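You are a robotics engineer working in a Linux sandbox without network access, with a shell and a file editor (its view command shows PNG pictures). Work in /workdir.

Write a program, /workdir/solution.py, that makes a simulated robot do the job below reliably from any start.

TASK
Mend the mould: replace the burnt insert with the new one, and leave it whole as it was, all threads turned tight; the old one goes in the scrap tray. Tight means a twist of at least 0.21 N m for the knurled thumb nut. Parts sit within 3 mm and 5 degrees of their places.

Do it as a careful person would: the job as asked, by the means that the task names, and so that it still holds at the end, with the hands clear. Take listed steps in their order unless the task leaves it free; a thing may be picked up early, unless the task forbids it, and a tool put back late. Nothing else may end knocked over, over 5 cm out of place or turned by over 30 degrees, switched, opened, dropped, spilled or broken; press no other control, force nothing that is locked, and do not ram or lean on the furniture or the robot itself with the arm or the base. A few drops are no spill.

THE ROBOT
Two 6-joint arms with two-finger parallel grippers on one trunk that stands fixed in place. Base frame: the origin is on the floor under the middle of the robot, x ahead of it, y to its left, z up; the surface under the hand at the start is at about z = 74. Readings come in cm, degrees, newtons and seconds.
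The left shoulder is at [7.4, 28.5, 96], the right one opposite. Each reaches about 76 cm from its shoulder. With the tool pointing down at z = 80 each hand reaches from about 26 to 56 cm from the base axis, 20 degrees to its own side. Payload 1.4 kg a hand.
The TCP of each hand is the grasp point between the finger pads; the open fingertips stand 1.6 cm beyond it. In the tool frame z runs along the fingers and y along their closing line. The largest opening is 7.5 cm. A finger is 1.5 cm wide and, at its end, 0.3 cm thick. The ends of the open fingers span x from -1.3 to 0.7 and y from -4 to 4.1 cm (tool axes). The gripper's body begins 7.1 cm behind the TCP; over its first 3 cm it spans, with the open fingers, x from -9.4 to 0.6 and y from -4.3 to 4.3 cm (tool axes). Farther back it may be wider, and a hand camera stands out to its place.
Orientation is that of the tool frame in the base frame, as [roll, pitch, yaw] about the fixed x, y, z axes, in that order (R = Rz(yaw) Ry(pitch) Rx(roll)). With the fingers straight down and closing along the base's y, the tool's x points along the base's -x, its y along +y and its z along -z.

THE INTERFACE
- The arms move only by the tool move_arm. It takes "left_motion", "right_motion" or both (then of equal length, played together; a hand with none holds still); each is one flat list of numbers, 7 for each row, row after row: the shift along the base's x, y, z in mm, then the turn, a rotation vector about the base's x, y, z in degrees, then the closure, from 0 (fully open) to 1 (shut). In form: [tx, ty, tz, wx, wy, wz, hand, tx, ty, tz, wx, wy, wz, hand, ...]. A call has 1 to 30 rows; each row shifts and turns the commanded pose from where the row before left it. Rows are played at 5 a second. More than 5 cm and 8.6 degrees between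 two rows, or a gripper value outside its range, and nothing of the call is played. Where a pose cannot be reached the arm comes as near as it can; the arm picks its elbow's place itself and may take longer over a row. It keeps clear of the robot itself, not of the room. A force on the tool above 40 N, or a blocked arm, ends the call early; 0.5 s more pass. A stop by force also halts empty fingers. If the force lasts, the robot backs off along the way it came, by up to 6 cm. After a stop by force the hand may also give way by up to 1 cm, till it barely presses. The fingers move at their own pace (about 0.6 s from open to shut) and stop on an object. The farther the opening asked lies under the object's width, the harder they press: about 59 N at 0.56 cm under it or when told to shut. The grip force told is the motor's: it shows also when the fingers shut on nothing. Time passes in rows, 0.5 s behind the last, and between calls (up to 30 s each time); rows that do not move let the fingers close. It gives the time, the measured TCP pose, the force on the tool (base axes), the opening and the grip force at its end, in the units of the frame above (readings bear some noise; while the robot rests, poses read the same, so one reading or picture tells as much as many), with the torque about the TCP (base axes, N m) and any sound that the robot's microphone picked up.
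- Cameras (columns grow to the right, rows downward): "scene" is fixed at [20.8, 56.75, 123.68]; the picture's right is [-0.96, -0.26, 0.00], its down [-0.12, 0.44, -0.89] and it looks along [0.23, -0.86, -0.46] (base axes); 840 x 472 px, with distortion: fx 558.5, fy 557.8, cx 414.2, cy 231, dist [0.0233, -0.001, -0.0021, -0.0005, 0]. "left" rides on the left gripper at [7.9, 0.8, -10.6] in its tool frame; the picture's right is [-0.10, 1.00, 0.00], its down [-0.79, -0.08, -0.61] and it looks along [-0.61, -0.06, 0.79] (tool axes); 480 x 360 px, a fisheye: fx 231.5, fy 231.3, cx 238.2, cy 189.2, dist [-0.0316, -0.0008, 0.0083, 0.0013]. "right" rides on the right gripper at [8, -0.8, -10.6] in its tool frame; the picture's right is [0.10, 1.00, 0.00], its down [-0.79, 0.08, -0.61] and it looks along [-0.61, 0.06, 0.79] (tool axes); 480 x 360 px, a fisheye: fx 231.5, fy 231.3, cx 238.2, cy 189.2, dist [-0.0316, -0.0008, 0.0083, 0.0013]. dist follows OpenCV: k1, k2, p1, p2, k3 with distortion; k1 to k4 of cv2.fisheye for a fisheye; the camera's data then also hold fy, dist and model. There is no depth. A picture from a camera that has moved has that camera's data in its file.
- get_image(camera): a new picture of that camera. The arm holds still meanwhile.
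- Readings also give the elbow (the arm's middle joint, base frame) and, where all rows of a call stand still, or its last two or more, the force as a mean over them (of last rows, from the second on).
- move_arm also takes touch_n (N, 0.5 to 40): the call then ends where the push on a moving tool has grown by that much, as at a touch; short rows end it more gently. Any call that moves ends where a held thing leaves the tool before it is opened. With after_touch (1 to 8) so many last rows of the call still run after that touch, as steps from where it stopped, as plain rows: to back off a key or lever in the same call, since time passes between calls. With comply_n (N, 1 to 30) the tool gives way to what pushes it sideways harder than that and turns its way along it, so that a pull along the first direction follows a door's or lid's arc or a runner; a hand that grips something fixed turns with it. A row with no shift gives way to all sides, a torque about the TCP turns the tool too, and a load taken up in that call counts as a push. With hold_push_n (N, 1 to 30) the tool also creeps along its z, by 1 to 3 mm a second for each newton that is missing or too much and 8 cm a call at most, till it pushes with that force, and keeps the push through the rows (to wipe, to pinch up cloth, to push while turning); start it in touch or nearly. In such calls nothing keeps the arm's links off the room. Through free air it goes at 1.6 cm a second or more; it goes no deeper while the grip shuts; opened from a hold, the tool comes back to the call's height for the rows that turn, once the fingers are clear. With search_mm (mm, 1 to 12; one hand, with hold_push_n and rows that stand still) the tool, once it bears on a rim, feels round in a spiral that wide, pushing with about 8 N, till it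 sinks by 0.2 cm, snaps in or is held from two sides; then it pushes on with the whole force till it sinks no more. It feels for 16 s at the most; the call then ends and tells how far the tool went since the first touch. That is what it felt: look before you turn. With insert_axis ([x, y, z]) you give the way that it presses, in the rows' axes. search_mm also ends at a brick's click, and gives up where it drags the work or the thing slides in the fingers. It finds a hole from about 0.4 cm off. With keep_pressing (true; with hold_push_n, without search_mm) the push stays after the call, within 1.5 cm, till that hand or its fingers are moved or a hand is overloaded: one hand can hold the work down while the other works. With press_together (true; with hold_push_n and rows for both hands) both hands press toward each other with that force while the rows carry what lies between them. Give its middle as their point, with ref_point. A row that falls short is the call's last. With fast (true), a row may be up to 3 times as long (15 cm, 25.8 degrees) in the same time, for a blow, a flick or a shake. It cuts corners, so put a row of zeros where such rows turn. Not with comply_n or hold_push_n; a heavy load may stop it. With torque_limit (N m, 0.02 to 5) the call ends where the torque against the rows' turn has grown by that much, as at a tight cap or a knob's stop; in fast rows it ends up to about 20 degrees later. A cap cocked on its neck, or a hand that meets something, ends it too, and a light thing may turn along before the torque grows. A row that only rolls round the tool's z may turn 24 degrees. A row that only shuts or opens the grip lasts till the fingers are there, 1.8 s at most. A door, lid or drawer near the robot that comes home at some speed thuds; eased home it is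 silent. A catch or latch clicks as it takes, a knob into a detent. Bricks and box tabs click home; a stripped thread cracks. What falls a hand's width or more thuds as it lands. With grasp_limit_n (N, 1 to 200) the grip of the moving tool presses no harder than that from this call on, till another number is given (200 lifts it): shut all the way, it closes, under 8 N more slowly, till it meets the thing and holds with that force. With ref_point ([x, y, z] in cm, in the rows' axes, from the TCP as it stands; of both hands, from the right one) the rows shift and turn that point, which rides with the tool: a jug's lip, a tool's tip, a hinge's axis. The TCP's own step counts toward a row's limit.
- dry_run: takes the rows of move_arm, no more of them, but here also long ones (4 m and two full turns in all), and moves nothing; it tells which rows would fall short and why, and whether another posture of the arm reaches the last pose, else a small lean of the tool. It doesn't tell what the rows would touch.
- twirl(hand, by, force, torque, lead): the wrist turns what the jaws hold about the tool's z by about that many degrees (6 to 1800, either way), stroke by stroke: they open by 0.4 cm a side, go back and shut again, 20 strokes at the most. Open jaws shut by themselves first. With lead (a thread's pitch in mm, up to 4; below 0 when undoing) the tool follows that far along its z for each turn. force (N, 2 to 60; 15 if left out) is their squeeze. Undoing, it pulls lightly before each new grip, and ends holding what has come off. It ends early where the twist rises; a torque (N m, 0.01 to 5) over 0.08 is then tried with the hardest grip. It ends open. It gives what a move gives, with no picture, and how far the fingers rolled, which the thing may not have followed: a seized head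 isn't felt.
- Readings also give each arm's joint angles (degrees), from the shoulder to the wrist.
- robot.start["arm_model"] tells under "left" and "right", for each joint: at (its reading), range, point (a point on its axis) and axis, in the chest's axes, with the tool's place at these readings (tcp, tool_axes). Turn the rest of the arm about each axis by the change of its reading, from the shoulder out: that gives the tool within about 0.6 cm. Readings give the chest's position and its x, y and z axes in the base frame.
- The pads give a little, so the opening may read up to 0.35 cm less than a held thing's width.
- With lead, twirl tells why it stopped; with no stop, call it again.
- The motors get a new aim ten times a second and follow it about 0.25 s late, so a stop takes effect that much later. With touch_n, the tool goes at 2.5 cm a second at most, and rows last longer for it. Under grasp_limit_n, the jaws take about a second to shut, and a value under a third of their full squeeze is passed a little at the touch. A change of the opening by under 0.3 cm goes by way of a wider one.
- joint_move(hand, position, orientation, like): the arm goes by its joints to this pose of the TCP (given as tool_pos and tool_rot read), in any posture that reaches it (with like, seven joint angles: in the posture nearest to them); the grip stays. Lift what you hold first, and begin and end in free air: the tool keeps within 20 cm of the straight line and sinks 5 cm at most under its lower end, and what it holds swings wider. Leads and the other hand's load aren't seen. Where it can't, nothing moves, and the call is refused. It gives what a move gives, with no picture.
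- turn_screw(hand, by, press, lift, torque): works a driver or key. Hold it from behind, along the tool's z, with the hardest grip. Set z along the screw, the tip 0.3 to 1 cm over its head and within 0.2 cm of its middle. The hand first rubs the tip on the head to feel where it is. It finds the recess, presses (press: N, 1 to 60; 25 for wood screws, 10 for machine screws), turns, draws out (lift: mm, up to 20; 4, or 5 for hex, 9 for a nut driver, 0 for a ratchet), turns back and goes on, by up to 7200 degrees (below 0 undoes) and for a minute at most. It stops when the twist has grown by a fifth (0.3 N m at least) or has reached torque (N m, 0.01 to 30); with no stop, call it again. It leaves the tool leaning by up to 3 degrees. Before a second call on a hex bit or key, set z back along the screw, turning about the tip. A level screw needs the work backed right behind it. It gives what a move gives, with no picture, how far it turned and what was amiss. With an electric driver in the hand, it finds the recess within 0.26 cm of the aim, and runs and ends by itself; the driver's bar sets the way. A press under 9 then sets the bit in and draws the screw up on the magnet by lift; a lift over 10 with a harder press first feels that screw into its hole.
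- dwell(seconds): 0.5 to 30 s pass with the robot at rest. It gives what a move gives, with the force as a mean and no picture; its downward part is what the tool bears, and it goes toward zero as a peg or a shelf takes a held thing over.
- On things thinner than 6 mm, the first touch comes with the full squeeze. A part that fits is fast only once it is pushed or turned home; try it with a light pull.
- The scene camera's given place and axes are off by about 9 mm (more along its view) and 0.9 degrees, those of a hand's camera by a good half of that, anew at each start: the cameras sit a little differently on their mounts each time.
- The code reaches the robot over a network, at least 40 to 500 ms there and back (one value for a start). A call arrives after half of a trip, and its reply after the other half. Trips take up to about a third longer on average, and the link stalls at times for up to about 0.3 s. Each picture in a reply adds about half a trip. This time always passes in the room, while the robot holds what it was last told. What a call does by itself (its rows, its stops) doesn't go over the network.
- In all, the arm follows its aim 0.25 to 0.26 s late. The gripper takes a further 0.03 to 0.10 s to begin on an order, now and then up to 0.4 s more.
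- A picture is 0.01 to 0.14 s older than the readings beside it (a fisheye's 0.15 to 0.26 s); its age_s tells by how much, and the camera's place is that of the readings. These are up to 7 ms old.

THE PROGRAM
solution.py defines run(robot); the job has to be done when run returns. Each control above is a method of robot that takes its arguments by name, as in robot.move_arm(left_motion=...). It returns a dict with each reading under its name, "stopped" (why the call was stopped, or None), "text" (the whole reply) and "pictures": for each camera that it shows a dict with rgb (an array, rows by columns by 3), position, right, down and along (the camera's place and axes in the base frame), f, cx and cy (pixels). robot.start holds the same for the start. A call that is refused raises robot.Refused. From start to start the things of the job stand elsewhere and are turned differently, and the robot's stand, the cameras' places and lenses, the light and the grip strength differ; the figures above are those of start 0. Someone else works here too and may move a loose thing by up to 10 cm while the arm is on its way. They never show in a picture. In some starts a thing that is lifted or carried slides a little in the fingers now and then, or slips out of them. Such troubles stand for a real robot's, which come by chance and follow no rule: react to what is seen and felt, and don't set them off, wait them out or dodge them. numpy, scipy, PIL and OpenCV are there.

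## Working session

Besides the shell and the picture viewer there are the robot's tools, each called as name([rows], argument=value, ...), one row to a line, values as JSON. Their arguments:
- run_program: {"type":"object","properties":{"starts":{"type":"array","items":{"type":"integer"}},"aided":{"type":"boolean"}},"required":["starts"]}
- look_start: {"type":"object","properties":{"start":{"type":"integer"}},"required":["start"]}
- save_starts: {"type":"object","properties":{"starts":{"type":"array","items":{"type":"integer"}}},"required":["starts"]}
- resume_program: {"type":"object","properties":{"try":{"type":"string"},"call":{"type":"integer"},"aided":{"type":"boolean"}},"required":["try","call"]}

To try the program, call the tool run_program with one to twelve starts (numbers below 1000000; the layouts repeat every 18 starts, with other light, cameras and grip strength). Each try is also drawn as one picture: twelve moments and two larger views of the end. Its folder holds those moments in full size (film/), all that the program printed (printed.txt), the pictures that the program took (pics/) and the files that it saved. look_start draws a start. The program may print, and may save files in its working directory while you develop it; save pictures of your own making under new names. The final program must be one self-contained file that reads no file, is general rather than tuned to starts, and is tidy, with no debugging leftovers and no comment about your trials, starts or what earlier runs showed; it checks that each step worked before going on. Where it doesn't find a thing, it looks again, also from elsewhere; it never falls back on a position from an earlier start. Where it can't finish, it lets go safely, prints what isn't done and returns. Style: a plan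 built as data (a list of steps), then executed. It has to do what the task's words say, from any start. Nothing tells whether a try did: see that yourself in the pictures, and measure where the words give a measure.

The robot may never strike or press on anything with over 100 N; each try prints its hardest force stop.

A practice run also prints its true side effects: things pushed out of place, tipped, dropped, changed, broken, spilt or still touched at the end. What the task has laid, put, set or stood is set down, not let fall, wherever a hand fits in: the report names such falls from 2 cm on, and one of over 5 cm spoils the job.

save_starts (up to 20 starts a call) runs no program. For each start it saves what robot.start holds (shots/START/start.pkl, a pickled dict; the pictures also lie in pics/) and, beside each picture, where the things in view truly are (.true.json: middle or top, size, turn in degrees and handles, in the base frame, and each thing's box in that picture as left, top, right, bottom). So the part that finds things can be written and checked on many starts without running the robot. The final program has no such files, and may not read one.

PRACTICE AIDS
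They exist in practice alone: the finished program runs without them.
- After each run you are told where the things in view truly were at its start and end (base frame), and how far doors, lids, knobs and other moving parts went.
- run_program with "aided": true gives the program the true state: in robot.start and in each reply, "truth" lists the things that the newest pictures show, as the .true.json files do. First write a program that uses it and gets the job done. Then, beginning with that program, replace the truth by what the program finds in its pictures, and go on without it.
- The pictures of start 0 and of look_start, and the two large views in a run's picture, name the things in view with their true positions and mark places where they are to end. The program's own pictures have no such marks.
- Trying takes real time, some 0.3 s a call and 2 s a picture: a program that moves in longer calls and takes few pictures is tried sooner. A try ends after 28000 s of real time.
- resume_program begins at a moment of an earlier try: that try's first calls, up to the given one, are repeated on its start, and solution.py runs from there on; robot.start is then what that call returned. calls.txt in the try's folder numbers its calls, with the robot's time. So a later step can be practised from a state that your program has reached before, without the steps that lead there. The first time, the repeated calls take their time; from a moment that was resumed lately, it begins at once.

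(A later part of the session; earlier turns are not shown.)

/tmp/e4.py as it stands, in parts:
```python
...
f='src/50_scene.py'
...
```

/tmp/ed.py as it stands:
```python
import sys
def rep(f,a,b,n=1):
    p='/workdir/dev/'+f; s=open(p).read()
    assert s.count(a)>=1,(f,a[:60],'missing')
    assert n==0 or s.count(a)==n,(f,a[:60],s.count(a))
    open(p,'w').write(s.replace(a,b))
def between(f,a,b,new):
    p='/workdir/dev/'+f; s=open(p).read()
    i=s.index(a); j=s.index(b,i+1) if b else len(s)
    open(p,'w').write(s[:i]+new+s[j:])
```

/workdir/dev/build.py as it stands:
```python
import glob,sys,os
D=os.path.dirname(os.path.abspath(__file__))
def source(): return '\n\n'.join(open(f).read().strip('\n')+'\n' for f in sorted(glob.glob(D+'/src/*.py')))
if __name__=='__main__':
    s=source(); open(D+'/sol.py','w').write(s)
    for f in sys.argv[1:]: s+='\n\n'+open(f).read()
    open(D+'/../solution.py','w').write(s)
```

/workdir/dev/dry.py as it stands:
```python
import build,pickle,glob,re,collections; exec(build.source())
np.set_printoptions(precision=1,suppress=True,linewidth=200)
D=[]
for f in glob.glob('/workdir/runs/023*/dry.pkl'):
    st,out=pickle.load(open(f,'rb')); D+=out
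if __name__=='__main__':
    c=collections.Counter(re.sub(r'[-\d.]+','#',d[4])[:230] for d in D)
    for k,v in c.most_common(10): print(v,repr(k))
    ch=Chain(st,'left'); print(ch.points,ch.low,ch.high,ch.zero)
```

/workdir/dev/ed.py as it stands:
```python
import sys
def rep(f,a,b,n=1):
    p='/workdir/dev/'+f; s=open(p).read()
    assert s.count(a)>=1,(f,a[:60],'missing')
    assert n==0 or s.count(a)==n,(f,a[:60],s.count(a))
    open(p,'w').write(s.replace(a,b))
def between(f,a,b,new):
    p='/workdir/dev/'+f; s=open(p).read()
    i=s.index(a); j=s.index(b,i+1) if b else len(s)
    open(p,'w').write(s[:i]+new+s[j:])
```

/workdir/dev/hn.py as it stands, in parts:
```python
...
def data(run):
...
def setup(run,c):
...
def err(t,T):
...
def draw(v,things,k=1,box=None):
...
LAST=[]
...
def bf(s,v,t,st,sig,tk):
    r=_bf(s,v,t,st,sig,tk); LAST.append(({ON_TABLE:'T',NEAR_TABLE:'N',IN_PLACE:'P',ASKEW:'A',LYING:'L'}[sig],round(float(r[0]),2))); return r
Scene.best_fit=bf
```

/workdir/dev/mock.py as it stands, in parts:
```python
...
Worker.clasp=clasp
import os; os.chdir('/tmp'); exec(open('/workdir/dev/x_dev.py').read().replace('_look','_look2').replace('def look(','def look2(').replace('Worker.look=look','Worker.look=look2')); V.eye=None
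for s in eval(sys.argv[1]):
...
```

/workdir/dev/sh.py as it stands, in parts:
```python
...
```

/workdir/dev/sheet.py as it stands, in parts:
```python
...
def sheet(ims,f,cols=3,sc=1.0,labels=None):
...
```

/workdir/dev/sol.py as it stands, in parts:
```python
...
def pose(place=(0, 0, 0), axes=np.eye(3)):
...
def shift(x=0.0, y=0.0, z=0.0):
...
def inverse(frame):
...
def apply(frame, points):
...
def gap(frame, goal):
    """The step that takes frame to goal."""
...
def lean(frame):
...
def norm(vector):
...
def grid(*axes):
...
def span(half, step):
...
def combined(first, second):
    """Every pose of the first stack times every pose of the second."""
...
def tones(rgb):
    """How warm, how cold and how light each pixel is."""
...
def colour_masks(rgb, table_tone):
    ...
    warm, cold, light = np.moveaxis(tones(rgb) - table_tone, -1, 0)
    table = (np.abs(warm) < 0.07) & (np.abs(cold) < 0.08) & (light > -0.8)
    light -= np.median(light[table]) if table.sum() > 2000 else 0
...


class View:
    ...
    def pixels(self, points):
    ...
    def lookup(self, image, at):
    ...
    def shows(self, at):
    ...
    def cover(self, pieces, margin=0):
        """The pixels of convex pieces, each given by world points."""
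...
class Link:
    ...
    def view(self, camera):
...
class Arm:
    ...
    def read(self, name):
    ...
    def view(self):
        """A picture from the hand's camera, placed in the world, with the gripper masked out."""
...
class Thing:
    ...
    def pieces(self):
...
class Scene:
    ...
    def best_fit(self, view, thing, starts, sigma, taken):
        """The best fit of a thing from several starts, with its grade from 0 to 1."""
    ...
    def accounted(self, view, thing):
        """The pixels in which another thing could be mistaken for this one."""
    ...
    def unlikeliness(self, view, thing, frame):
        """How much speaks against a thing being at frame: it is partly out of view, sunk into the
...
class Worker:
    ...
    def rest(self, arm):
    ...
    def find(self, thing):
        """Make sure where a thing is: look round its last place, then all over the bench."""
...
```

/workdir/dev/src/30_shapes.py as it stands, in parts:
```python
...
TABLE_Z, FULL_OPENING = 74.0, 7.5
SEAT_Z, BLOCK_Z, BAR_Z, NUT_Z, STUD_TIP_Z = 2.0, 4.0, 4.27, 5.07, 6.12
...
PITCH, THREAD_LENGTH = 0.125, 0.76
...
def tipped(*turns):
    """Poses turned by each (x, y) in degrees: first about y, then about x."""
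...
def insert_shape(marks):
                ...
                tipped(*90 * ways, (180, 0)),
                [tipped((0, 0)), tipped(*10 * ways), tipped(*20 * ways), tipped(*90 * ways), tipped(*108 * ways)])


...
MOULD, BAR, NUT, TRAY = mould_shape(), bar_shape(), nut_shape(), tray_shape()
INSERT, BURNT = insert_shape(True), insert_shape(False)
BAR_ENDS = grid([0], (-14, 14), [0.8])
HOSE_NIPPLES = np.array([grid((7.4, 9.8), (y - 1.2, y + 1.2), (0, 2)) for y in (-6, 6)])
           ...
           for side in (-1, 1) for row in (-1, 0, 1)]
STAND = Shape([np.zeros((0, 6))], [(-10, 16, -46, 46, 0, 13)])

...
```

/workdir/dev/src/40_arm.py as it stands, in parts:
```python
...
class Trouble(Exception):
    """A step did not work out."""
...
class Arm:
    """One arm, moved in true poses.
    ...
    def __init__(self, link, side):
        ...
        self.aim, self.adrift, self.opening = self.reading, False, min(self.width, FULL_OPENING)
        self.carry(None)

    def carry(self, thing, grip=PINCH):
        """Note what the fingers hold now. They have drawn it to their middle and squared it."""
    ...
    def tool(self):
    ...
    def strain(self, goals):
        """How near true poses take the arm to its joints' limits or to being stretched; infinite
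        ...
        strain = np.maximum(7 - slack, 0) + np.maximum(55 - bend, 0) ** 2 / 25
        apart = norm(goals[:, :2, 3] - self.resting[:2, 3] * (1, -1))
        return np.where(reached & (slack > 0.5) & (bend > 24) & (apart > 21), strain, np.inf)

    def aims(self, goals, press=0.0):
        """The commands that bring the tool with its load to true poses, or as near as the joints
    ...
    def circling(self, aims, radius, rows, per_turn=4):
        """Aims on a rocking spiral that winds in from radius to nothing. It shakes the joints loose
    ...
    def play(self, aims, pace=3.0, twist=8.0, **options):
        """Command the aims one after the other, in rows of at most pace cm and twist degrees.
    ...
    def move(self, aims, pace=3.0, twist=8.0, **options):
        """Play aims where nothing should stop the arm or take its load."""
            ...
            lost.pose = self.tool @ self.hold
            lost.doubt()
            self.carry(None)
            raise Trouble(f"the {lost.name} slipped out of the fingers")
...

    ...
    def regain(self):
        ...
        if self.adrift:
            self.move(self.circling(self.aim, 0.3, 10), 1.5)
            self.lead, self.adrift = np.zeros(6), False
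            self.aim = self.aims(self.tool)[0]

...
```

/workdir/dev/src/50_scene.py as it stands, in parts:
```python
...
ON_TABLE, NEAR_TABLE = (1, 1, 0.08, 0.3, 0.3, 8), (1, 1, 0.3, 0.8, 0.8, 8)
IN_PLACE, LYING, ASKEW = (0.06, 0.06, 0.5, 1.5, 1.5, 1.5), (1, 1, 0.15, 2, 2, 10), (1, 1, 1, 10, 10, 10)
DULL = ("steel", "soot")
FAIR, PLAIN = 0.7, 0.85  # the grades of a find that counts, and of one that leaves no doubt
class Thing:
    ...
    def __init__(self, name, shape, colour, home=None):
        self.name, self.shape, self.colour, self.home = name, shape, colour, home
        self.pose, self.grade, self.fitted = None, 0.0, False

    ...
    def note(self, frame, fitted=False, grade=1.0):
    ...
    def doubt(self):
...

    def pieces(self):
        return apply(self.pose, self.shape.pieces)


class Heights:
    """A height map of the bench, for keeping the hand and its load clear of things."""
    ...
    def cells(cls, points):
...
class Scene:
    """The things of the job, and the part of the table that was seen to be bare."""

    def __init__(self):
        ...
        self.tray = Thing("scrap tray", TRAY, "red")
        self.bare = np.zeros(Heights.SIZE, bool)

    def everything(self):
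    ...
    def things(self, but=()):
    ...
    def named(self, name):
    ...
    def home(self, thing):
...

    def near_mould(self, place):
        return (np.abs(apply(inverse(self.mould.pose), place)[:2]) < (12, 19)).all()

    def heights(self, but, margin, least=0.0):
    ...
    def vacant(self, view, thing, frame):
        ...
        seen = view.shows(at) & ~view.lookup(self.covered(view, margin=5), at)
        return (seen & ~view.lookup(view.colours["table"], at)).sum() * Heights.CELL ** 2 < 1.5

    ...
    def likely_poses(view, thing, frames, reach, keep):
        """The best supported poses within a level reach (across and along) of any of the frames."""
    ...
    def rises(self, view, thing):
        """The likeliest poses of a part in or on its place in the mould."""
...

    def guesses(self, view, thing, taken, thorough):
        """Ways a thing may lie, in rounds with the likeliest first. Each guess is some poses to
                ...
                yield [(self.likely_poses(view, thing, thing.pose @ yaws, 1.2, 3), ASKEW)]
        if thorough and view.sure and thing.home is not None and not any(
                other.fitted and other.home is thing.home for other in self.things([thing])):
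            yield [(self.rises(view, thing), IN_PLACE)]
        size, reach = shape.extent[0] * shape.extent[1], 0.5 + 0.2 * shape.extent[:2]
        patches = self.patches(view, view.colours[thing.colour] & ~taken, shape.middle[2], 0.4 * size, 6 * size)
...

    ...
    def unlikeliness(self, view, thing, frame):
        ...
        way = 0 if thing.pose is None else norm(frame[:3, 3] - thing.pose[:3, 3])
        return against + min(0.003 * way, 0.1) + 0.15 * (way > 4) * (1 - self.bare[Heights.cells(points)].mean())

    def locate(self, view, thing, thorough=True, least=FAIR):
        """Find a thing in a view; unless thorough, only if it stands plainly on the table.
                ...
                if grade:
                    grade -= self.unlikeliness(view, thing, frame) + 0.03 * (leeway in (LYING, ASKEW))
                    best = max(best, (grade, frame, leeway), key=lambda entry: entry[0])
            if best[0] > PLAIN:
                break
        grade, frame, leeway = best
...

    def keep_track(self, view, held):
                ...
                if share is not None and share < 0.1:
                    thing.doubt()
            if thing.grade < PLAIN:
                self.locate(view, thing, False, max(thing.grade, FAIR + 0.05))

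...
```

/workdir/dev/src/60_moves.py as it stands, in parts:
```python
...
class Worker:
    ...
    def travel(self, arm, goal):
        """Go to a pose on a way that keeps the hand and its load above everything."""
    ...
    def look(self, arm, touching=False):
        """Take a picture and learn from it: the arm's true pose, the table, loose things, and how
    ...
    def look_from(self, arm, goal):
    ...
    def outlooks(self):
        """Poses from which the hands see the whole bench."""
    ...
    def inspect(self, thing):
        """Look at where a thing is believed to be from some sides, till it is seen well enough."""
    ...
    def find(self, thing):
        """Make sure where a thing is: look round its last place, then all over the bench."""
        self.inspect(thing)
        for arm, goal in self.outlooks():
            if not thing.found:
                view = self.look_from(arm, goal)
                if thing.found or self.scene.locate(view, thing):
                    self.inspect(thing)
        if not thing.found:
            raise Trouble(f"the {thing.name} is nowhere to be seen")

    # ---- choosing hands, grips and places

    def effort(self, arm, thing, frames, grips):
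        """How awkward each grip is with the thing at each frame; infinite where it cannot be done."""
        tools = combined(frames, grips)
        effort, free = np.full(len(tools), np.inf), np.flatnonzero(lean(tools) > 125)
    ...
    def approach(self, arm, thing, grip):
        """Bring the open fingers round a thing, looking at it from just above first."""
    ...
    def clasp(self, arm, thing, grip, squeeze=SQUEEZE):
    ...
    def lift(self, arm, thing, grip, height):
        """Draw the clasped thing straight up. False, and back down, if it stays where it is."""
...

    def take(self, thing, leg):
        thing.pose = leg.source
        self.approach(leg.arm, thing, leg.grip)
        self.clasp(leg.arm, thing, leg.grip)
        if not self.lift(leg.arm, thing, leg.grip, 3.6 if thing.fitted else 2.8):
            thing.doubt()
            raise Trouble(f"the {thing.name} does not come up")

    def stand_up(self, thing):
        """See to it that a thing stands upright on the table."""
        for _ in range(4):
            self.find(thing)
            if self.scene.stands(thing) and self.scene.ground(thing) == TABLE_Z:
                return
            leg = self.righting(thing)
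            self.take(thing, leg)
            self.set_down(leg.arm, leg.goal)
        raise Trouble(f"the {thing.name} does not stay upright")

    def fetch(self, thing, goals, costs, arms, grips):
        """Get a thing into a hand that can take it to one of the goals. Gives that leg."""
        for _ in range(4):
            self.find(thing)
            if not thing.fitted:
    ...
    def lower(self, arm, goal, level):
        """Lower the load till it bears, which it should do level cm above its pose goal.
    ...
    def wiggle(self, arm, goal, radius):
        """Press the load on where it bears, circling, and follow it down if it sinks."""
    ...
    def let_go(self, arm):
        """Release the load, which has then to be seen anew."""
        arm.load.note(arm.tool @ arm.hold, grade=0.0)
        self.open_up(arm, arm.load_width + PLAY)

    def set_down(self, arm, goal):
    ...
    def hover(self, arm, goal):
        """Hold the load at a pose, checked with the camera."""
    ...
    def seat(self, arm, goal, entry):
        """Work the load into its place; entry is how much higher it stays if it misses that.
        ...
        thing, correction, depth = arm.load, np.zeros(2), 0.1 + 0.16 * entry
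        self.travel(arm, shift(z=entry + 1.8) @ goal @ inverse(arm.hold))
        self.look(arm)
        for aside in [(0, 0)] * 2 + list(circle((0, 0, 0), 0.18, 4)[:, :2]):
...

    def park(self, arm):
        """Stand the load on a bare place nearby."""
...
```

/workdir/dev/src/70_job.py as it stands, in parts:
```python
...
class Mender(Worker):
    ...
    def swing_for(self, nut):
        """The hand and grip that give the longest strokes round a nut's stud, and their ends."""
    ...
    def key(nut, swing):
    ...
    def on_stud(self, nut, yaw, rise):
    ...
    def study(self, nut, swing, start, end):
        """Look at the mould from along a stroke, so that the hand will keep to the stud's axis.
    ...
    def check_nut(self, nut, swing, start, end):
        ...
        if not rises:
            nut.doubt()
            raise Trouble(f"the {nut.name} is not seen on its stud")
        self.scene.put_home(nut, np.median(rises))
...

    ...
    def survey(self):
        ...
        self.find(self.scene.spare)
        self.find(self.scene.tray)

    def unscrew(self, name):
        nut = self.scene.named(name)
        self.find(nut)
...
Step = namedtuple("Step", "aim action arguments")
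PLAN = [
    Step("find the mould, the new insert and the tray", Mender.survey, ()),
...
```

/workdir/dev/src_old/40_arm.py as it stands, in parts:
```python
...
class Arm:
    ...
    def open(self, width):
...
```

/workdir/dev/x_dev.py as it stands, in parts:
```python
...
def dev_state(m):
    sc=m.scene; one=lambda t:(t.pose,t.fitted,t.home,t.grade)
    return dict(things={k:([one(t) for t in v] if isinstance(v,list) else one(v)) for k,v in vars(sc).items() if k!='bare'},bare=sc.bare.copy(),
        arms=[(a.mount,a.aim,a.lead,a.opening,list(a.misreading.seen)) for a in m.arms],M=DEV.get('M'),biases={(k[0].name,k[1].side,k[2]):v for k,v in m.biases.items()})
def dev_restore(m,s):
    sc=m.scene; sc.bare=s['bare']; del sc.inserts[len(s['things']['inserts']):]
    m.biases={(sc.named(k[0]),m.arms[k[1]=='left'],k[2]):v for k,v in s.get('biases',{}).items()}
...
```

```bash
cd /workdir/dev; cat > /tmp/e.py <<'EOF'
from ed import *
# --- crowding
rep('src/40_arm.py',"""        for those that it cannot reach, or only by crowding the other arm at its rest.\"\"\"""","""        for those that it cannot reach. Poses at which something went wrong count as awkward too.\"\"\"""")
rep('src/40_arm.py',"""        apart = norm(goals[:, :2, 3] - self.resting[:2, 3] * (1, -1))
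        return np.where(reached & (slack > 0.5) & (bend > 24) & (apart > 21), strain, np.inf)
""","""        for shunned in self.shunned:
            strain += 6 * np.exp(-norm(gap(goals, shunned) / (2, 2, 2, 10, 10, 10)) ** 2)
        return np.where(reached & (slack > 0.5) & (bend > 24) & ~self.crowded(goals), strain, np.inf)

    def crowded(self, goals):
        \"\"\"Which poses take the hand too near the robot's stand, its shoulder or the other arm at rest.\"\"\"
        corners = apply(goals, HAND_CORNERS)
        at_stand = (corners[..., ::2] < STAND.points.max(0)[::2] + (1.2, TABLE_Z + 1.2)).all(-1).any(-1)
        at_shoulder = norm(apply(goals, self.mount[:3, 3]) - self.chain.points[1]) < 14.5
        return at_stand | at_shoulder | (norm(goals[:, :2, 3] - self.resting[:2, 3] * (1, -1)) < 21)
""")
rep('src/40_arm.py',"""        self.carry(None)

    def carry""","""        self.shunned = []
        self.carry(None)

    def carry""")
rep('src/40_arm.py',"            self.move(self.circling(self.aim, 0.3, 10), 1.5)\n            self.lead, self.adrift","            self.play(self.circling(self.aim, 0.3, 10), 1.5)\n            self.lead, self.adrift")
rep('src/30_shapes.py',"[(-10, 16, -46, 46, 0, 13)])","[(-10, 17, -46, 46, 0, 14)])\nHAND_CORNERS = np.vstack([grid([10.7], (-2.2, 2.2), [-9.8]), grid((-9.4, 0.7), (-4.4, 4.4), (-6, -14)), [(0, 0, 1.6)]])")
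EOF
PYTHONPATH=.:$PYTHONPATH python3 /tmp/e.py; cat > /tmp/d.py <<'EOF'
from dry import *
class L: pass
l=L(); l.robot=l; l.start=l.reply=st
arms={s:Arm(l,s) for s in('left','right')}
bad=np.array(['short' in d[4] for d in D])
cr=np.array([arms[d[0]].crowded(d[1][None])[0] for d in D]); far=np.array([norm(d[1][:2,3]-arms[d[0]].resting[:2,3]*(1,-1))<21 for d in D])
print('missed',(bad&~cr).sum(),'needless',(~bad&cr&~far).sum(),'fine',(~bad&~cr).sum())
for i in np.flatnonzero(bad&~cr): a=arms[D[i][0]]; print(D[i][1][:3,3],D[i][2],norm(apply(D[i][1],a.mount[:3,3])-a.chain.points[1]),apply(D[i][1],a.mount[:3,3]),D[i][4][70:110])
EOF
PYTHONPATH=.:$PYTHONPATH python3 /tmp/d.py | head -30
```

```text
missed 7 needless 230 fine 1191
[19.  -9.4 86. ] [ 74.5  39.7  77.6  71.3 110.3 113.8] 44.914301796486754 [  9.4 -15.8  92.9] 's body; short by 1.9 cm and 2.0 degrees
[19.  -7.4 86. ] [ 56.9  -0.9 133.2  37.   72.3 -57.9] 20.880742901589056 [ 24.6 -17.1  93.1] t's body; short by 4.2 cm and 15.0 degre
[18.9 21.6 86. ] [ 44.2 -20.5 148.7  50.8  85.5 -76.2] 16.429806492078544 [24.2 28.8 96. ] 's body; short by 2.6 cm and 15.0 degree
[ 19.6 -19.1  86. ] [ 44.9  22.8 117.9  69.2  87.3 -37.3] 17.162076791703228 [ 23.8 -23.3  97.8] t's body; short by 1.0 cm and 4.0 degree
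[20.3  2.4 86. ] [ 72.6  18.9 112.1  44.6 104.  -18.4] 21.3982366919295 [18.5 10.5 96.5] 's body; short by 1.9 cm and 5.0 degrees
[18.6 38.9 86. ] [-16.5 -24.1 152.   45.1  95.1 -53.9] 14.715365682563514 [11.6 43.2 96.6] 's body; short by 1.1 cm and 3.0 degrees
[ 19.4 -40.4  81. ] [-25.2  -3.6 150.5  41.5 116.5 108.3] 21.348355904099254 [ 26.8 -31.   86.7] t's body; short by 3.8 cm and 27.0 degre
```

```bash
cd /workdir/dev; cat > /tmp/e.py <<'EOF'
from ed import *
rep('src/30_shapes.py',"HAND_CORNERS = np.vstack([grid([10.7], (-2.2, 2.2), [-9.8]), grid((-9.4, 0.7), (-4.4, 4.4), (-6, -14)), [(0, 0, 1.6)]])",
"""HAND_CORNERS = np.vstack([grid([0], (-4, 4), [1.6]), grid((-9.4, 0.7), (-4.4, 4.4), (-6, -14)),
                          grid([10.7], (-2.2, 2.2), [-9.8])])""")
rep('src/30_shapes.py',"""BAR_ENDS =""","""TUMBLES = combined(tipped(*grid(range(0, 90, 15), [0]), *grid([0], range(15, 90, 15))),
                   pose(axes=Rotation.create_group("O").as_matrix()))
BAR_ENDS =""")
rep('src/50_scene.py',"""    for. home is its place in the mould's axes, and fitted tells that it sits in or on that.\"\"\"""","""    for. home is its place in the mould's axes, and fitted tells that it sits in or on that.
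    upset tells that it may lie any way up.\"\"\"""")
rep('src/50_scene.py',"self.pose, self.grade, self.fitted = None, 0.0, False","self.pose, self.grade, self.fitted, self.upset = None, 0.0, False, False")
rep('src/50_scene.py',"""        self.bare = np.zeros(Heights.SIZE, bool)
""","""        self.bare, self.foreign = np.zeros(Heights.SIZE, bool), np.zeros(Heights.SIZE, bool)
""")
rep('src/50_scene.py','''    """The things of the job, and the part of the table that was seen to be bare."""''','''    """The things of the job, the part of the table that was seen to be bare, and the part that
    other things took up at first."""''')
rep('src/50_scene.py',"""        return against + min(0.003 * way, 0.1) + 0.15 * (way > 4) * (1 - self.bare[Heights.cells(points)].mean())
""","""        return against + min(0.003 * way, 0.1) + 0.5 * max(self.foreign[Heights.cells(points)].mean() - 0.2, 0)
""")
rep('src/70_job.py',"""        self.find(self.scene.tray)

    def unscrew""","""        self.find(self.scene.tray)
        self.scene.foreign = ~self.scene.bare

    def unscrew""")
between('src/50_scene.py',"        if thorough and view.sure and thing.home is not None and not any(","        size, reach =","""        vacancy = thorough and view.sure and thing.home is not None and not any(
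            other.fitted and other.home is thing.home for other in self.things([thing]))
        if vacancy:
            yield [(self.rises(view, thing), IN_PLACE)]
        if vacancy and thing.upset and thing.colour in DULL:
            yield [(self.likely_poses(view, thing, self.wedgings(thing), 1.2, 12), ASKEW)]
""")
rep('src/50_scene.py',"""    def guesses(self""","""    def wedgings(self, thing):
        \"\"\"Poses of an insert that lies any way up in or over its pocket.\"\"\"
        frames = TUMBLES @ shift(*-thing.shape.middle)
        points = apply(frames, thing.shape.edges[:, :3])
        floor = np.where((np.abs(points[..., :2]) < (2.4, 1.7)).all(-1), 0, BLOCK_Z - SEAT_Z)
        return self.home(thing) @ shift(z=(floor - points[..., 2]).max(1)) @ frames

    def guesses(self""")
rep('src/50_scene.py',"            if best[0] > PLAIN:\n","            if best[0] > PLAIN and not thing.upset:\n")
rep('src/50_scene.py',"            if thing.grade < PLAIN:\n                self.locate(view, thing, False","            if thing.grade < PLAIN and not thing.upset:\n                self.locate(view, thing, False")
EOF
PYTHONPATH=.:$PYTHONPATH python3 /tmp/e.py; cat > t7.py <<'EOF'
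"""t7.py RUN thing calls : thorough locate of an upset thing"""
from hn import *
def trial(run,name,c,show=None):
    r=setup(run,c)
    if r is None: return
    sc,v,arm,T=r; t=sc.named(name); st=data(run)[4]; sc.foreign=~st[min(k for k in st if k>0)][2]['bare']
    if name=='new insert': sc.burnt.fitted=False
    prev=[p for k in sorted(data(run)[1]) if k<c for n,p in data(run)[1][k][1] if n==name]
    t.pose=prev[-1] if prev else None; t.doubt(); t.upset=True; LAST.clear(); t0=time.process_time()
    ok=sc.locate(v,t,least=.5); e,x=err(t,T) if ok else (None,None)
    print(run[-3:],c,name[:5],'sure'*v.sure,f"{t.grade:.2f}",' '.join(k+str(g)[1:] for k,g in LAST if g>.5),'| err',e,*([f"lean {lean(t.pose):.0f} true {x['tilt']}"] if x else []),f"{time.process_time()-t0:.1f}s")
    if show is not None: show.append(draw(v,[t] if ok else [],1))
if __name__=='__main__':
    ims=[]
    for run,name,cs in eval(sys.argv[1]):
        for c in cs: trial(run,name,c,ims)
    sheet(ims,'/tmp/s.png',4,1,list(range(len(ims))))
EOF
python3 t7.py "[('022_start300','burnt insert',[198,200,202,204,206,208]),('022_start308','burnt insert',[225,227,230,232,234,236]),('022_start307','left nut',[377,387,390,400])]"
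```

```text
300 198 burnt sure 0.84 A.88 T.68 L.74 | err [ 0.23  0.03 -0.27] lean 134 true 132 3.8s
300 200 burnt sure 0.89 P.67 A.92 T.58 L.73 | err [ 0.04  0.06 -0.29] lean 134 true 132 1.7s
300 202 burnt sure 0.83 A.86 | err [ 0.19 -0.11 -0.25] lean 132 true 132 2.6s
300 204 burnt sure 0.89 A.93 T.72 L.81 | err [0.04 0.   0.  ] lean 131 true 132 5.8s
300 206 burnt sure 0.86 A.9 T.69 L.74 | err [-0.86 -0.32  0.77] lean 165 true 132 8.6s
300 208 burnt sure 0.89 A.92 T.61 L.72 | err [ 0.28 -0.03 -0.37] lean 133 true 132 5.5s
308 225 burnt sure 0.91 A.94 | err [ 0.11 -0.13 -0.09] lean 49 true 48 2.1s
308 227 burnt sure 0.81 A.84 | err [ 0.32 -0.1  -0.33] lean 49 true 48 2.3s
308 230 burnt sure 0.89 A.93 | err [ 0.29 -0.14 -0.37] lean 47 true 48 2.8s
308 232 burnt sure 0.84 A.88 T.7 L.81 L.51 | err [ 0.26  0.05 -0.22] lean 47 true 48 4.1s
308 234 burnt sure 0.86 P.64 A.89 T.66 L.69 | err [ 0.18  0.06 -0.34] lean 47 true 48 5.6s
308 236 burnt sure 0.89 P.66 A.93 T.6 L.72 | err [ 0.36  0.01 -0.48] lean 47 true 48 6.1s
307 377 left  sure 0.88 T.88 A.94 | err [ 0.15  0.05 -0.  ] lean 175 true 180 1.4s
307 387 left  sure 0.88 T.79 T.79 A.92 | err [ 0.2  -0.04 -0.09] lean 178 true 180 1.5s
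307 390 left  sure 0.87 T.86 T.85 A.91 | err [-0.04  0.1   0.19] lean 176 true 180 1.7s
307 400 left  sure 0.86 T.75 T.79 A.9 | err [ 0.13 -0.04 -0.04] lean 178 true 180 1.8s
```

```bash
cd /workdir/dev; cat > t8.py <<'EOF'
from hn import *
from multiprocessing import Pool
def one(run):
    M,views,st,log,states=data(run); out=[]
    if 6 not in states: return out
    for c in sorted(views):
        if not states[4][0]<c<states[6][0]: continue
        T=log[c-1][2].get('truth',[]); r=setup(run,c)
        if r is None: continue
        sc,v,arm,T=r; home=sc.home(sc.burnt)
        if not v.sure or arm.force>5 or any(x['name'] in('insert','burnt insert') and norm((x['at']-home[:3,3])[:2])<4.5 for x in T): continue
        g=[]
        for t in(sc.burnt,sc.spare):
            p=t.pose; tk=sc.accounted(v,t); gr,f=sc.best_fit(v,t,sc.likely_poses(v,t,sc.wedgings(t),1.2,12),ASKEW,tk); g.append(gr-.03-(0 if f is None else sc.unlikeliness(v,t,f)*0))
        out.append((run[-3:],c,round(norm(v.eye[:3,3]-home[:3,3])),np.round(g,2).tolist()))
    return out
with Pool(8) as p: R=sum(p.map(one,[f.split('/')[-1] for f in glob.glob('/workdir/runs/021*')]),[])
G=np.array([r[3] for r in R]); print(len(R),np.percentile(G,[50,90,97,100],axis=0)); print(sorted(R,key=lambda r:-max(r[3]))[:12])
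EOF
nproc; timeout 560 python3 t8.py
```

```text
2
46 [[0.52 0.72]
 [0.61 0.81]
 [0.63 0.84]
 [0.64 0.86]]
[('237', 237, 38, [0.56, 0.86]), ('237', 235, 38, [0.57, 0.84]), ('290', 204, 33, [0.47, 0.83]), ('256', 192, 37, [0.61, 0.82]), ('249', 207, 41, [0.46, 0.81]), ('244', 210, 37, [-0.03, 0.81]), ('249', 213, 46, [0.6, 0.79]), ('256', 213, 34, [0.58, 0.79]), ('244', 208, 37, [0.41, 0.78]), ('290', 200, 40, [0.61, 0.78]), ('256', 194, 28, [0.61, 0.77]), ('290', 206, 32, [0.53, 0.77])]
```

```bash
cd /workdir/dev; sed -i 's/Pool(8)/Pool(2)/; s/021\*/02[12]*/' t8.py; python3 - <<'EOF'
s=open('/workdir/dev/t8.py').read()
s=s.replace("        g=[]\n","        g=[]\n        if norm(v.eye[:3,3]-home[:3,3])>29: continue\n")
s=s.replace("        out.append(","        L=tones(v.rgb)[...,2]; blk=v.pixels(apply(sc.mould.pose,grid(span(5,1),(-11,-4,-3.5,3.5,4,11),[4]))); ref=np.median(v.lookup(L,blk)[v.shows(blk)])\n        if f is not None: m=v.cover(apply(f,t.shape.pieces),-1)&v.free; g+=list(np.percentile(L[m],[50,75])-ref)\n        else: g+=[0,0]\n        m=v.cover(sc.inserts[0].pieces(),-1)&v.free; g+=list(np.percentile(L[m],[50,75])-ref) if m.any() else [0,0]\n        out.append(")
s=s[:s.index("G=np.array")]+"for r in sorted(R,key=lambda r:r[2]): print(*r)\n"
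open('/workdir/dev/t8.py','w').write(s)
EOF
timeout 560 python3 t8.py | head -40
```

```text
247 194 16 [0.62, 0.76, -0.02, 0.04, -0.88, -0.86]
247 196 16 [0.64, 0.74, -0.05, 0.03, 0.0, 0.0]
249 221 20 [0.49, 0.76, -0.29, -0.05, -0.03, 0.03]
159 212 20 [0.51, 0.7, -0.26, -0.05, -0.07, -0.0]
159 216 20 [0.42, 0.67, -0.35, -0.12, -0.07, -0.03]
249 217 21 [0.52, 0.74, -0.51, -0.09, -0.04, 0.24]
307 243 23 [-0.03, -0.03, 0.0, 0.0, -0.15, 0.46]
307 245 23 [-0.03, -0.03, 0.0, 0.0, -0.15, 0.42]
305 232 23 [-0.03, 0.59, -0.06, -0.01, -0.23, -0.09]
305 234 23 [-0.03, 0.49, -0.03, 0.01, -0.2, -0.05]
305 237 23 [0.23, 0.49, -0.04, 0.01, -0.23, -0.09]
305 241 23 [-0.03, -0.03, 0.0, 0.0, -0.19, -0.01]
302 270 23 [0.51, 0.71, -0.0, 0.03, -0.2, 0.34]
237 213 24 [-0.03, -0.03, 0.0, 0.0, 0.0, 0.0]
302 231 24 [-0.03, -0.03, 0.0, 0.0, 0.0, 0.0]
302 233 24 [-0.03, -0.03, 0.0, 0.0, 0.0, 0.0]
302 249 24 [0.5, 0.67, -0.48, 0.04, -0.19, 0.38]
302 252 24 [0.53, 0.7, -0.01, 0.04, -0.19, 0.34]
302 267 24 [0.5, 0.68, -0.01, 0.03, -0.21, 0.32]
256 197 25 [0.63, 0.75, -0.06, 0.0, 0.01, 0.03]
256 200 25 [0.52, 0.72, -0.16, 0.02, 0.03, 0.04]
256 202 25 [0.55, 0.74, -0.07, 0.01, 0.02, 0.03]
256 204 25 [0.63, 0.72, -0.06, 0.02, 0.02, 0.04]
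256 216 25 [0.6, 0.7, -0.05, 0.01, -0.0, 0.02]
256 218 25 [0.61, 0.72, -0.11, 0.01, 0.01, 0.02]
305 224 25 [0.77, 0.81, -0.1, 0.0, 0.48, 0.57]
305 228 26 [0.79, 0.78, -0.19, -0.05, 0.35, 0.5]
225 211 27 [-0.03, -0.03, 0.0, 0.0, -0.23, 0.06]
225 213 27 [-0.03, -0.03, 0.0, 0.0, -0.22, 0.06]
256 194 28 [0.61, 0.77, -0.03, 0.02, -0.04, 0.01]
305 222 28 [0.72, 0.75, -0.21, -0.11, -0.02, 0.4]
305 226 29 [0.7, 0.8, -0.18, -0.05, -0.05, 0.3]
302 220 29 [0.7, 0.78, -0.02, 0.03, -0.03, 0.01]
302 224 29 [0.7, 0.78, -0.0, 0.03, -0.01, 0.02]
302 228 29 [0.67, 0.77, -0.02, 0.03, -0.02, 0.01]
```

```bash
cd /workdir/dev; cat > /tmp/e.py <<'EOF'
from ed import *
rep('src/50_scene.py',"""    def pieces(self):
        return apply(self.pose""","""    def lose(self):
        self.doubt()
        self.upset = True

    def pieces(self):
        return apply(self.pose""")
rep('src/50_scene.py',"""IN_PLACE, LYING, ASKEW = (0.06, 0.06, 0.5, 1.5, 1.5, 1.5), (1, 1, 0.15, 2, 2, 10), (1, 1, 1, 10, 10, 10)
""","""IN_PLACE, LYING = (0.06, 0.06, 0.5, 1.5, 1.5, 1.5), (1, 1, 0.15, 2, 2, 10)
ASKEW, WEDGED = (1, 1, 1, 10, 10, 10), (1, 1, 0.4, 10, 10, 10)
HANDICAPS = {LYING: 0.03, ASKEW: 0.03, WEDGED: 0.1}  # a freer fit finds more by chance
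""")
rep('src/50_scene.py',"""        if vacancy and thing.upset and thing.colour in DULL:
            yield [(self.likely_poses(view, thing, self.wedgings(thing), 1.2, 12), ASKEW)]
""","""        if vacancy and thing.upset and thing.colour in DULL and norm(gap(view.eye, self.home(thing))[:3]) < 27:
            yield [(self.likely_poses(view, thing, self.wedgings(thing), 1.2, 12), WEDGED)]
""")
rep('src/50_scene.py',"+ 0.03 * (leeway in (LYING, ASKEW))","+ HANDICAPS.get(leeway, 0)")
rep('src/50_scene.py',"sum() * Heights.CELL ** 2 < 1.5","sum() * Heights.CELL ** 2 < 5")
rep('src/50_scene.py',"(light > -0.8)","(light > -0.8)",0) if False else None
rep('src/40_arm.py',"            lost.doubt()\n","            lost.lose()\n")
between('src/60_moves.py',"        self.inspect(thing)\n        for arm, goal in self.outlooks():","    # ---- choosing hands","""        self.inspect(thing)
        for arm, goal in self.outlooks():
            if thing.grade < FAIR + 0.08 * thing.upset:
                frame, fitted, grade = thing.pose, thing.fitted, thing.grade
                view = self.look_from(arm, goal)
                if thing.grade > grade or self.scene.locate(view, thing, least=max(grade, FAIR)):
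                    self.inspect(thing)
                if thing.grade <= grade:
                    thing.note(frame, fitted, grade)
        if not thing.found:
            raise Trouble(f"the {thing.name} is nowhere to be seen")
        thing.grade = max(thing.grade, PLAIN)

""")
rep('src/60_moves.py',"""            thing.doubt()
            raise Trouble(f"the fingers met""","""            thing.lose()
            raise Trouble(f"the fingers met""")
rep('src/60_moves.py',"""            thing.doubt()
            raise Trouble(f"the {thing.name} lies otherwise""","""            thing.upset = lean(thing.pose) > 4
            raise Trouble(f"the {thing.name} lies otherwise""")
rep('src/60_moves.py',"""            thing.doubt()
            raise Trouble(f"the fingers did not close""","""            thing.lose()
            raise Trouble(f"the fingers did not close""")
between('src/60_moves.py',"    def take(self, thing, leg):","    def stand_up(","""    def take(self, thing, leg):
        arm, on_mould = leg.arm, thing.fitted or self.scene.over_mould(thing)
        thing.pose = leg.source
        try:
            self.approach(arm, thing, leg.grip)
            self.clasp(arm, thing, leg.grip)
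            if not self.lift(arm, thing, leg.grip, 3.6 if on_mould else 2.8):
                thing.lose()
                raise Trouble(f"the {thing.name} does not come up")
        except Trouble:
            arm.shunned.append(leg.source @ leg.grip)
            raise
        if on_mould:
            self.skirt(arm, arm.tool)

    def skirt(self, arm, tool):
        \"\"\"Carry an insert to the mould's side, level with a pose of the hand over its pocket, so that
        it does not pass over the other inserts.\"\"\"
        goal = shift(*-7.5 * self.scene.home(arm.load)[:3, 0]) @ tool
        if arm.load.colour in DULL and arm.strain(goal[None])[0] < 20:
            self.travel(arm, goal)

""")
rep('src/50_scene.py',"""    def near_mould(self, place):
        return (np.abs(apply(inverse(self.mould.pose), place)[:2]) < (12, 19)).all()
""","""    def near_mould(self, place, reach=4.5):
        return (np.abs(apply(inverse(self.mould.pose), place)[:2]) < MOULD.points.max(0)[1] * np.array([0.5, 1]) + reach).all()
""") if False else None
rep('src/50_scene.py',"""    def near_mould(self, place):
        return (np.abs(apply(inverse(self.mould.pose), place)[:2]) < (12, 19)).all()
""","""    def near_mould(self, place, reach=4.5):
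        return (np.abs(apply(inverse(self.mould.pose), place)[:2]) - reach < (7.4, 15.2)).all()
""")
rep('src/60_moves.py',"thing.fitted or self.scene.over_mould(thing)","self.scene.near_mould(apply(thing.pose, thing.shape.middle), 0)")
rep('src/60_moves.py',"""        self.travel(arm, shift(z=entry + 1.8) @ goal @ inverse(arm.hold))
""","""        above = shift(z=entry + 1.8) @ goal @ inverse(arm.hold)
        self.skirt(arm, above)
        self.travel(arm, above)
""")
rep('src/60_moves.py',"""        arm.load.note(arm.tool @ arm.hold, grade=0.0)
""","""        arm.load.note(arm.tool @ arm.hold, grade=0.0)
        arm.load.upset = lean(arm.load.pose) > 4
""")
rep('src/70_job.py',"""            nut.doubt()
            raise Trouble(f"the {nut.name} is not seen""","""            nut.lose()
            raise Trouble(f"the {nut.name} is not seen""")
rep('src/30_shapes.py',"tipped(*20 * ways), tipped(*90 * ways)","tipped(*20 * ways), tipped(*28 * ways), tipped(*90 * ways)")
rep('x_dev.py',"LYING:'L'}","LYING:'L',WEDGED:'W'}")
rep('hn.py',"LYING:'L'}","LYING:'L',WEDGED:'W'}")
rep('x_dev.py',"if k!='bare'},bare=sc.bare.copy(),","if k not in('bare','foreign')},bare=sc.bare.copy(),foreign=sc.foreign,")
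rep('x_dev.py',"sc.bare=s['bare'];","sc.bare=s['bare']; sc.foreign=s.get('foreign',sc.foreign);")
EOF
PYTHONPATH=.:$PYTHONPATH python3 /tmp/e.py
cat > x_nut.py <<'EOF'
# ---- experiment: does a pressed nut follow sideways pulls?
def pulls(m,arm,tag,amp):
    aim=arm.aim; P=[]; F=[]
    for x,y in((amp,0),(-amp,0),(0,amp),(0,-amp)):
        arm.move([shift(x,y)@aim],0.5); P.append((arm.tool@arm.hold)[:3,3]); F.append(arm.read('contact_force'))
    arm.move([aim]); P=np.array(P); m.look(arm,touching=True)
    tr('PULL',tag,amp,'ptp',np.ptp(P,axis=0),'x',P[0,0]-P[1,0],'y',P[2,1]-P[3,1],'F',np.ptp(F,axis=0),dev_truth(arm.load))
def exp_nut(m,name):
    nut=m.scene.named(name); arm,grip,low,high=swing=m.swing_for(nut)
    m.study(nut,swing,low,high); loose=m.on_stud(nut,high,THREAD_LENGTH); m.fetch(nut,loose[None],[0],[arm],grip[None])
    goal=shift(*m.biases.get(m.key(nut,swing),np.zeros(3)))@loose; entry=STUD_TIP_Z-NUT_Z-THREAD_LENGTH
    m.travel(arm,shift(z=2)@goal@inverse(arm.hold))
    for off,amp in(((.35,.35),.7),((0,0),.7),((-.3,.35),1.),((0,0),1.),((.25,-.2),.7),((-.2,-.2),1.)):
        g=shift(*off)@goal
        if off==(0,0): m.seat(arm,goal,entry); m.wiggle(arm,goal,.45)
        else: m.hover(arm,shift(z=entry+.55)@g); m.lower(arm,g,entry); m.wiggle(arm,g,.05)
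        m.look(arm,touching=True); pulls(m,arm,off,amp)
        arm.move(arm.aims(shift(z=1.2)@arm.tool),0.6)
    m.park(arm)
PLAN[2:-1]=[Step('nut',exp_nut,('right nut',)),PLAN[2],Step('nut',exp_nut,('left nut',))]
EOF
python3 build.py x_dev.py; timeout 550 python3 mock.py "list(range(18))" | grep -v "turned with" | cut -c1-150; python3 build.py x_dev.py x_nut.py
```

```text
0 True:145 True:288 True:312 True:342 True:412 True:446 True:620 True:801 True:805 275 23s
1 True:146 True:304 True:333 True:363 True:429 True:464 True:656 True:842 True:846 298 22s
2 True:145 True:292 True:321 True:355 True:424 True:458 True:646 True:833 True:837 283 21s
3 True:146 True:311 True:339 True:399 True:439 True:479 True:662 True:843 True:847 310 29s
4 True:146 True:292 True:322 True:357 True:423 True:459 True:646 True:833 True:837 283 16s
5 incomplete
6 True:145 True:291 True:320 True:357 True:401 True:438 True:625 True:812 True:816 274 7s
7 True:146 True:291 True:321 True:356 True:403 True:440 True:627 True:814 True:817 275 7s
8 True:146 True:303 True:332 True:392 True:461 True:496 True:686 True:873 True:877 310 42s
9 True:146 True:287 True:312 True:371 True:448 True:483 True:655 True:837 True:841 288 42s
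   unreachable aim [ 31.54 -23.74 102.97] [[11.67  6.99 86.2  85.5  89.68 11.76]]
10 True:146 True:312 True:340 True:371 True:439 True:479 True:663 True:845 True:849 308 22s
11 True:146 True:304 True:333 True:395 True:464 True:499 True:690 True:876 True:880 310 42s
12 True:144 True:302 True:332 True:362 True:400 True:435 True:627 True:814 True:818 288 7s
13 True:145 True:291 True:321 True:356 True:401 True:439 True:626 True:812 True:816 274 8s
14 incomplete
15 True:145 True:300 True:329 True:389 True:437 True:472 True:661 True:848 True:852 296 29s
16 True:145 True:304 True:334 True:364 True:432 True:467 True:658 True:845 True:849 298 20s
   unreachable aim [ 30.79 -24.6  102.67] [[10.27  5.6  88.32 85.5  89.57 10.25]]
17 True:145 True:311 True:339 True:400 True:442 True:482 True:664 True:846 True:850 310 27s
```

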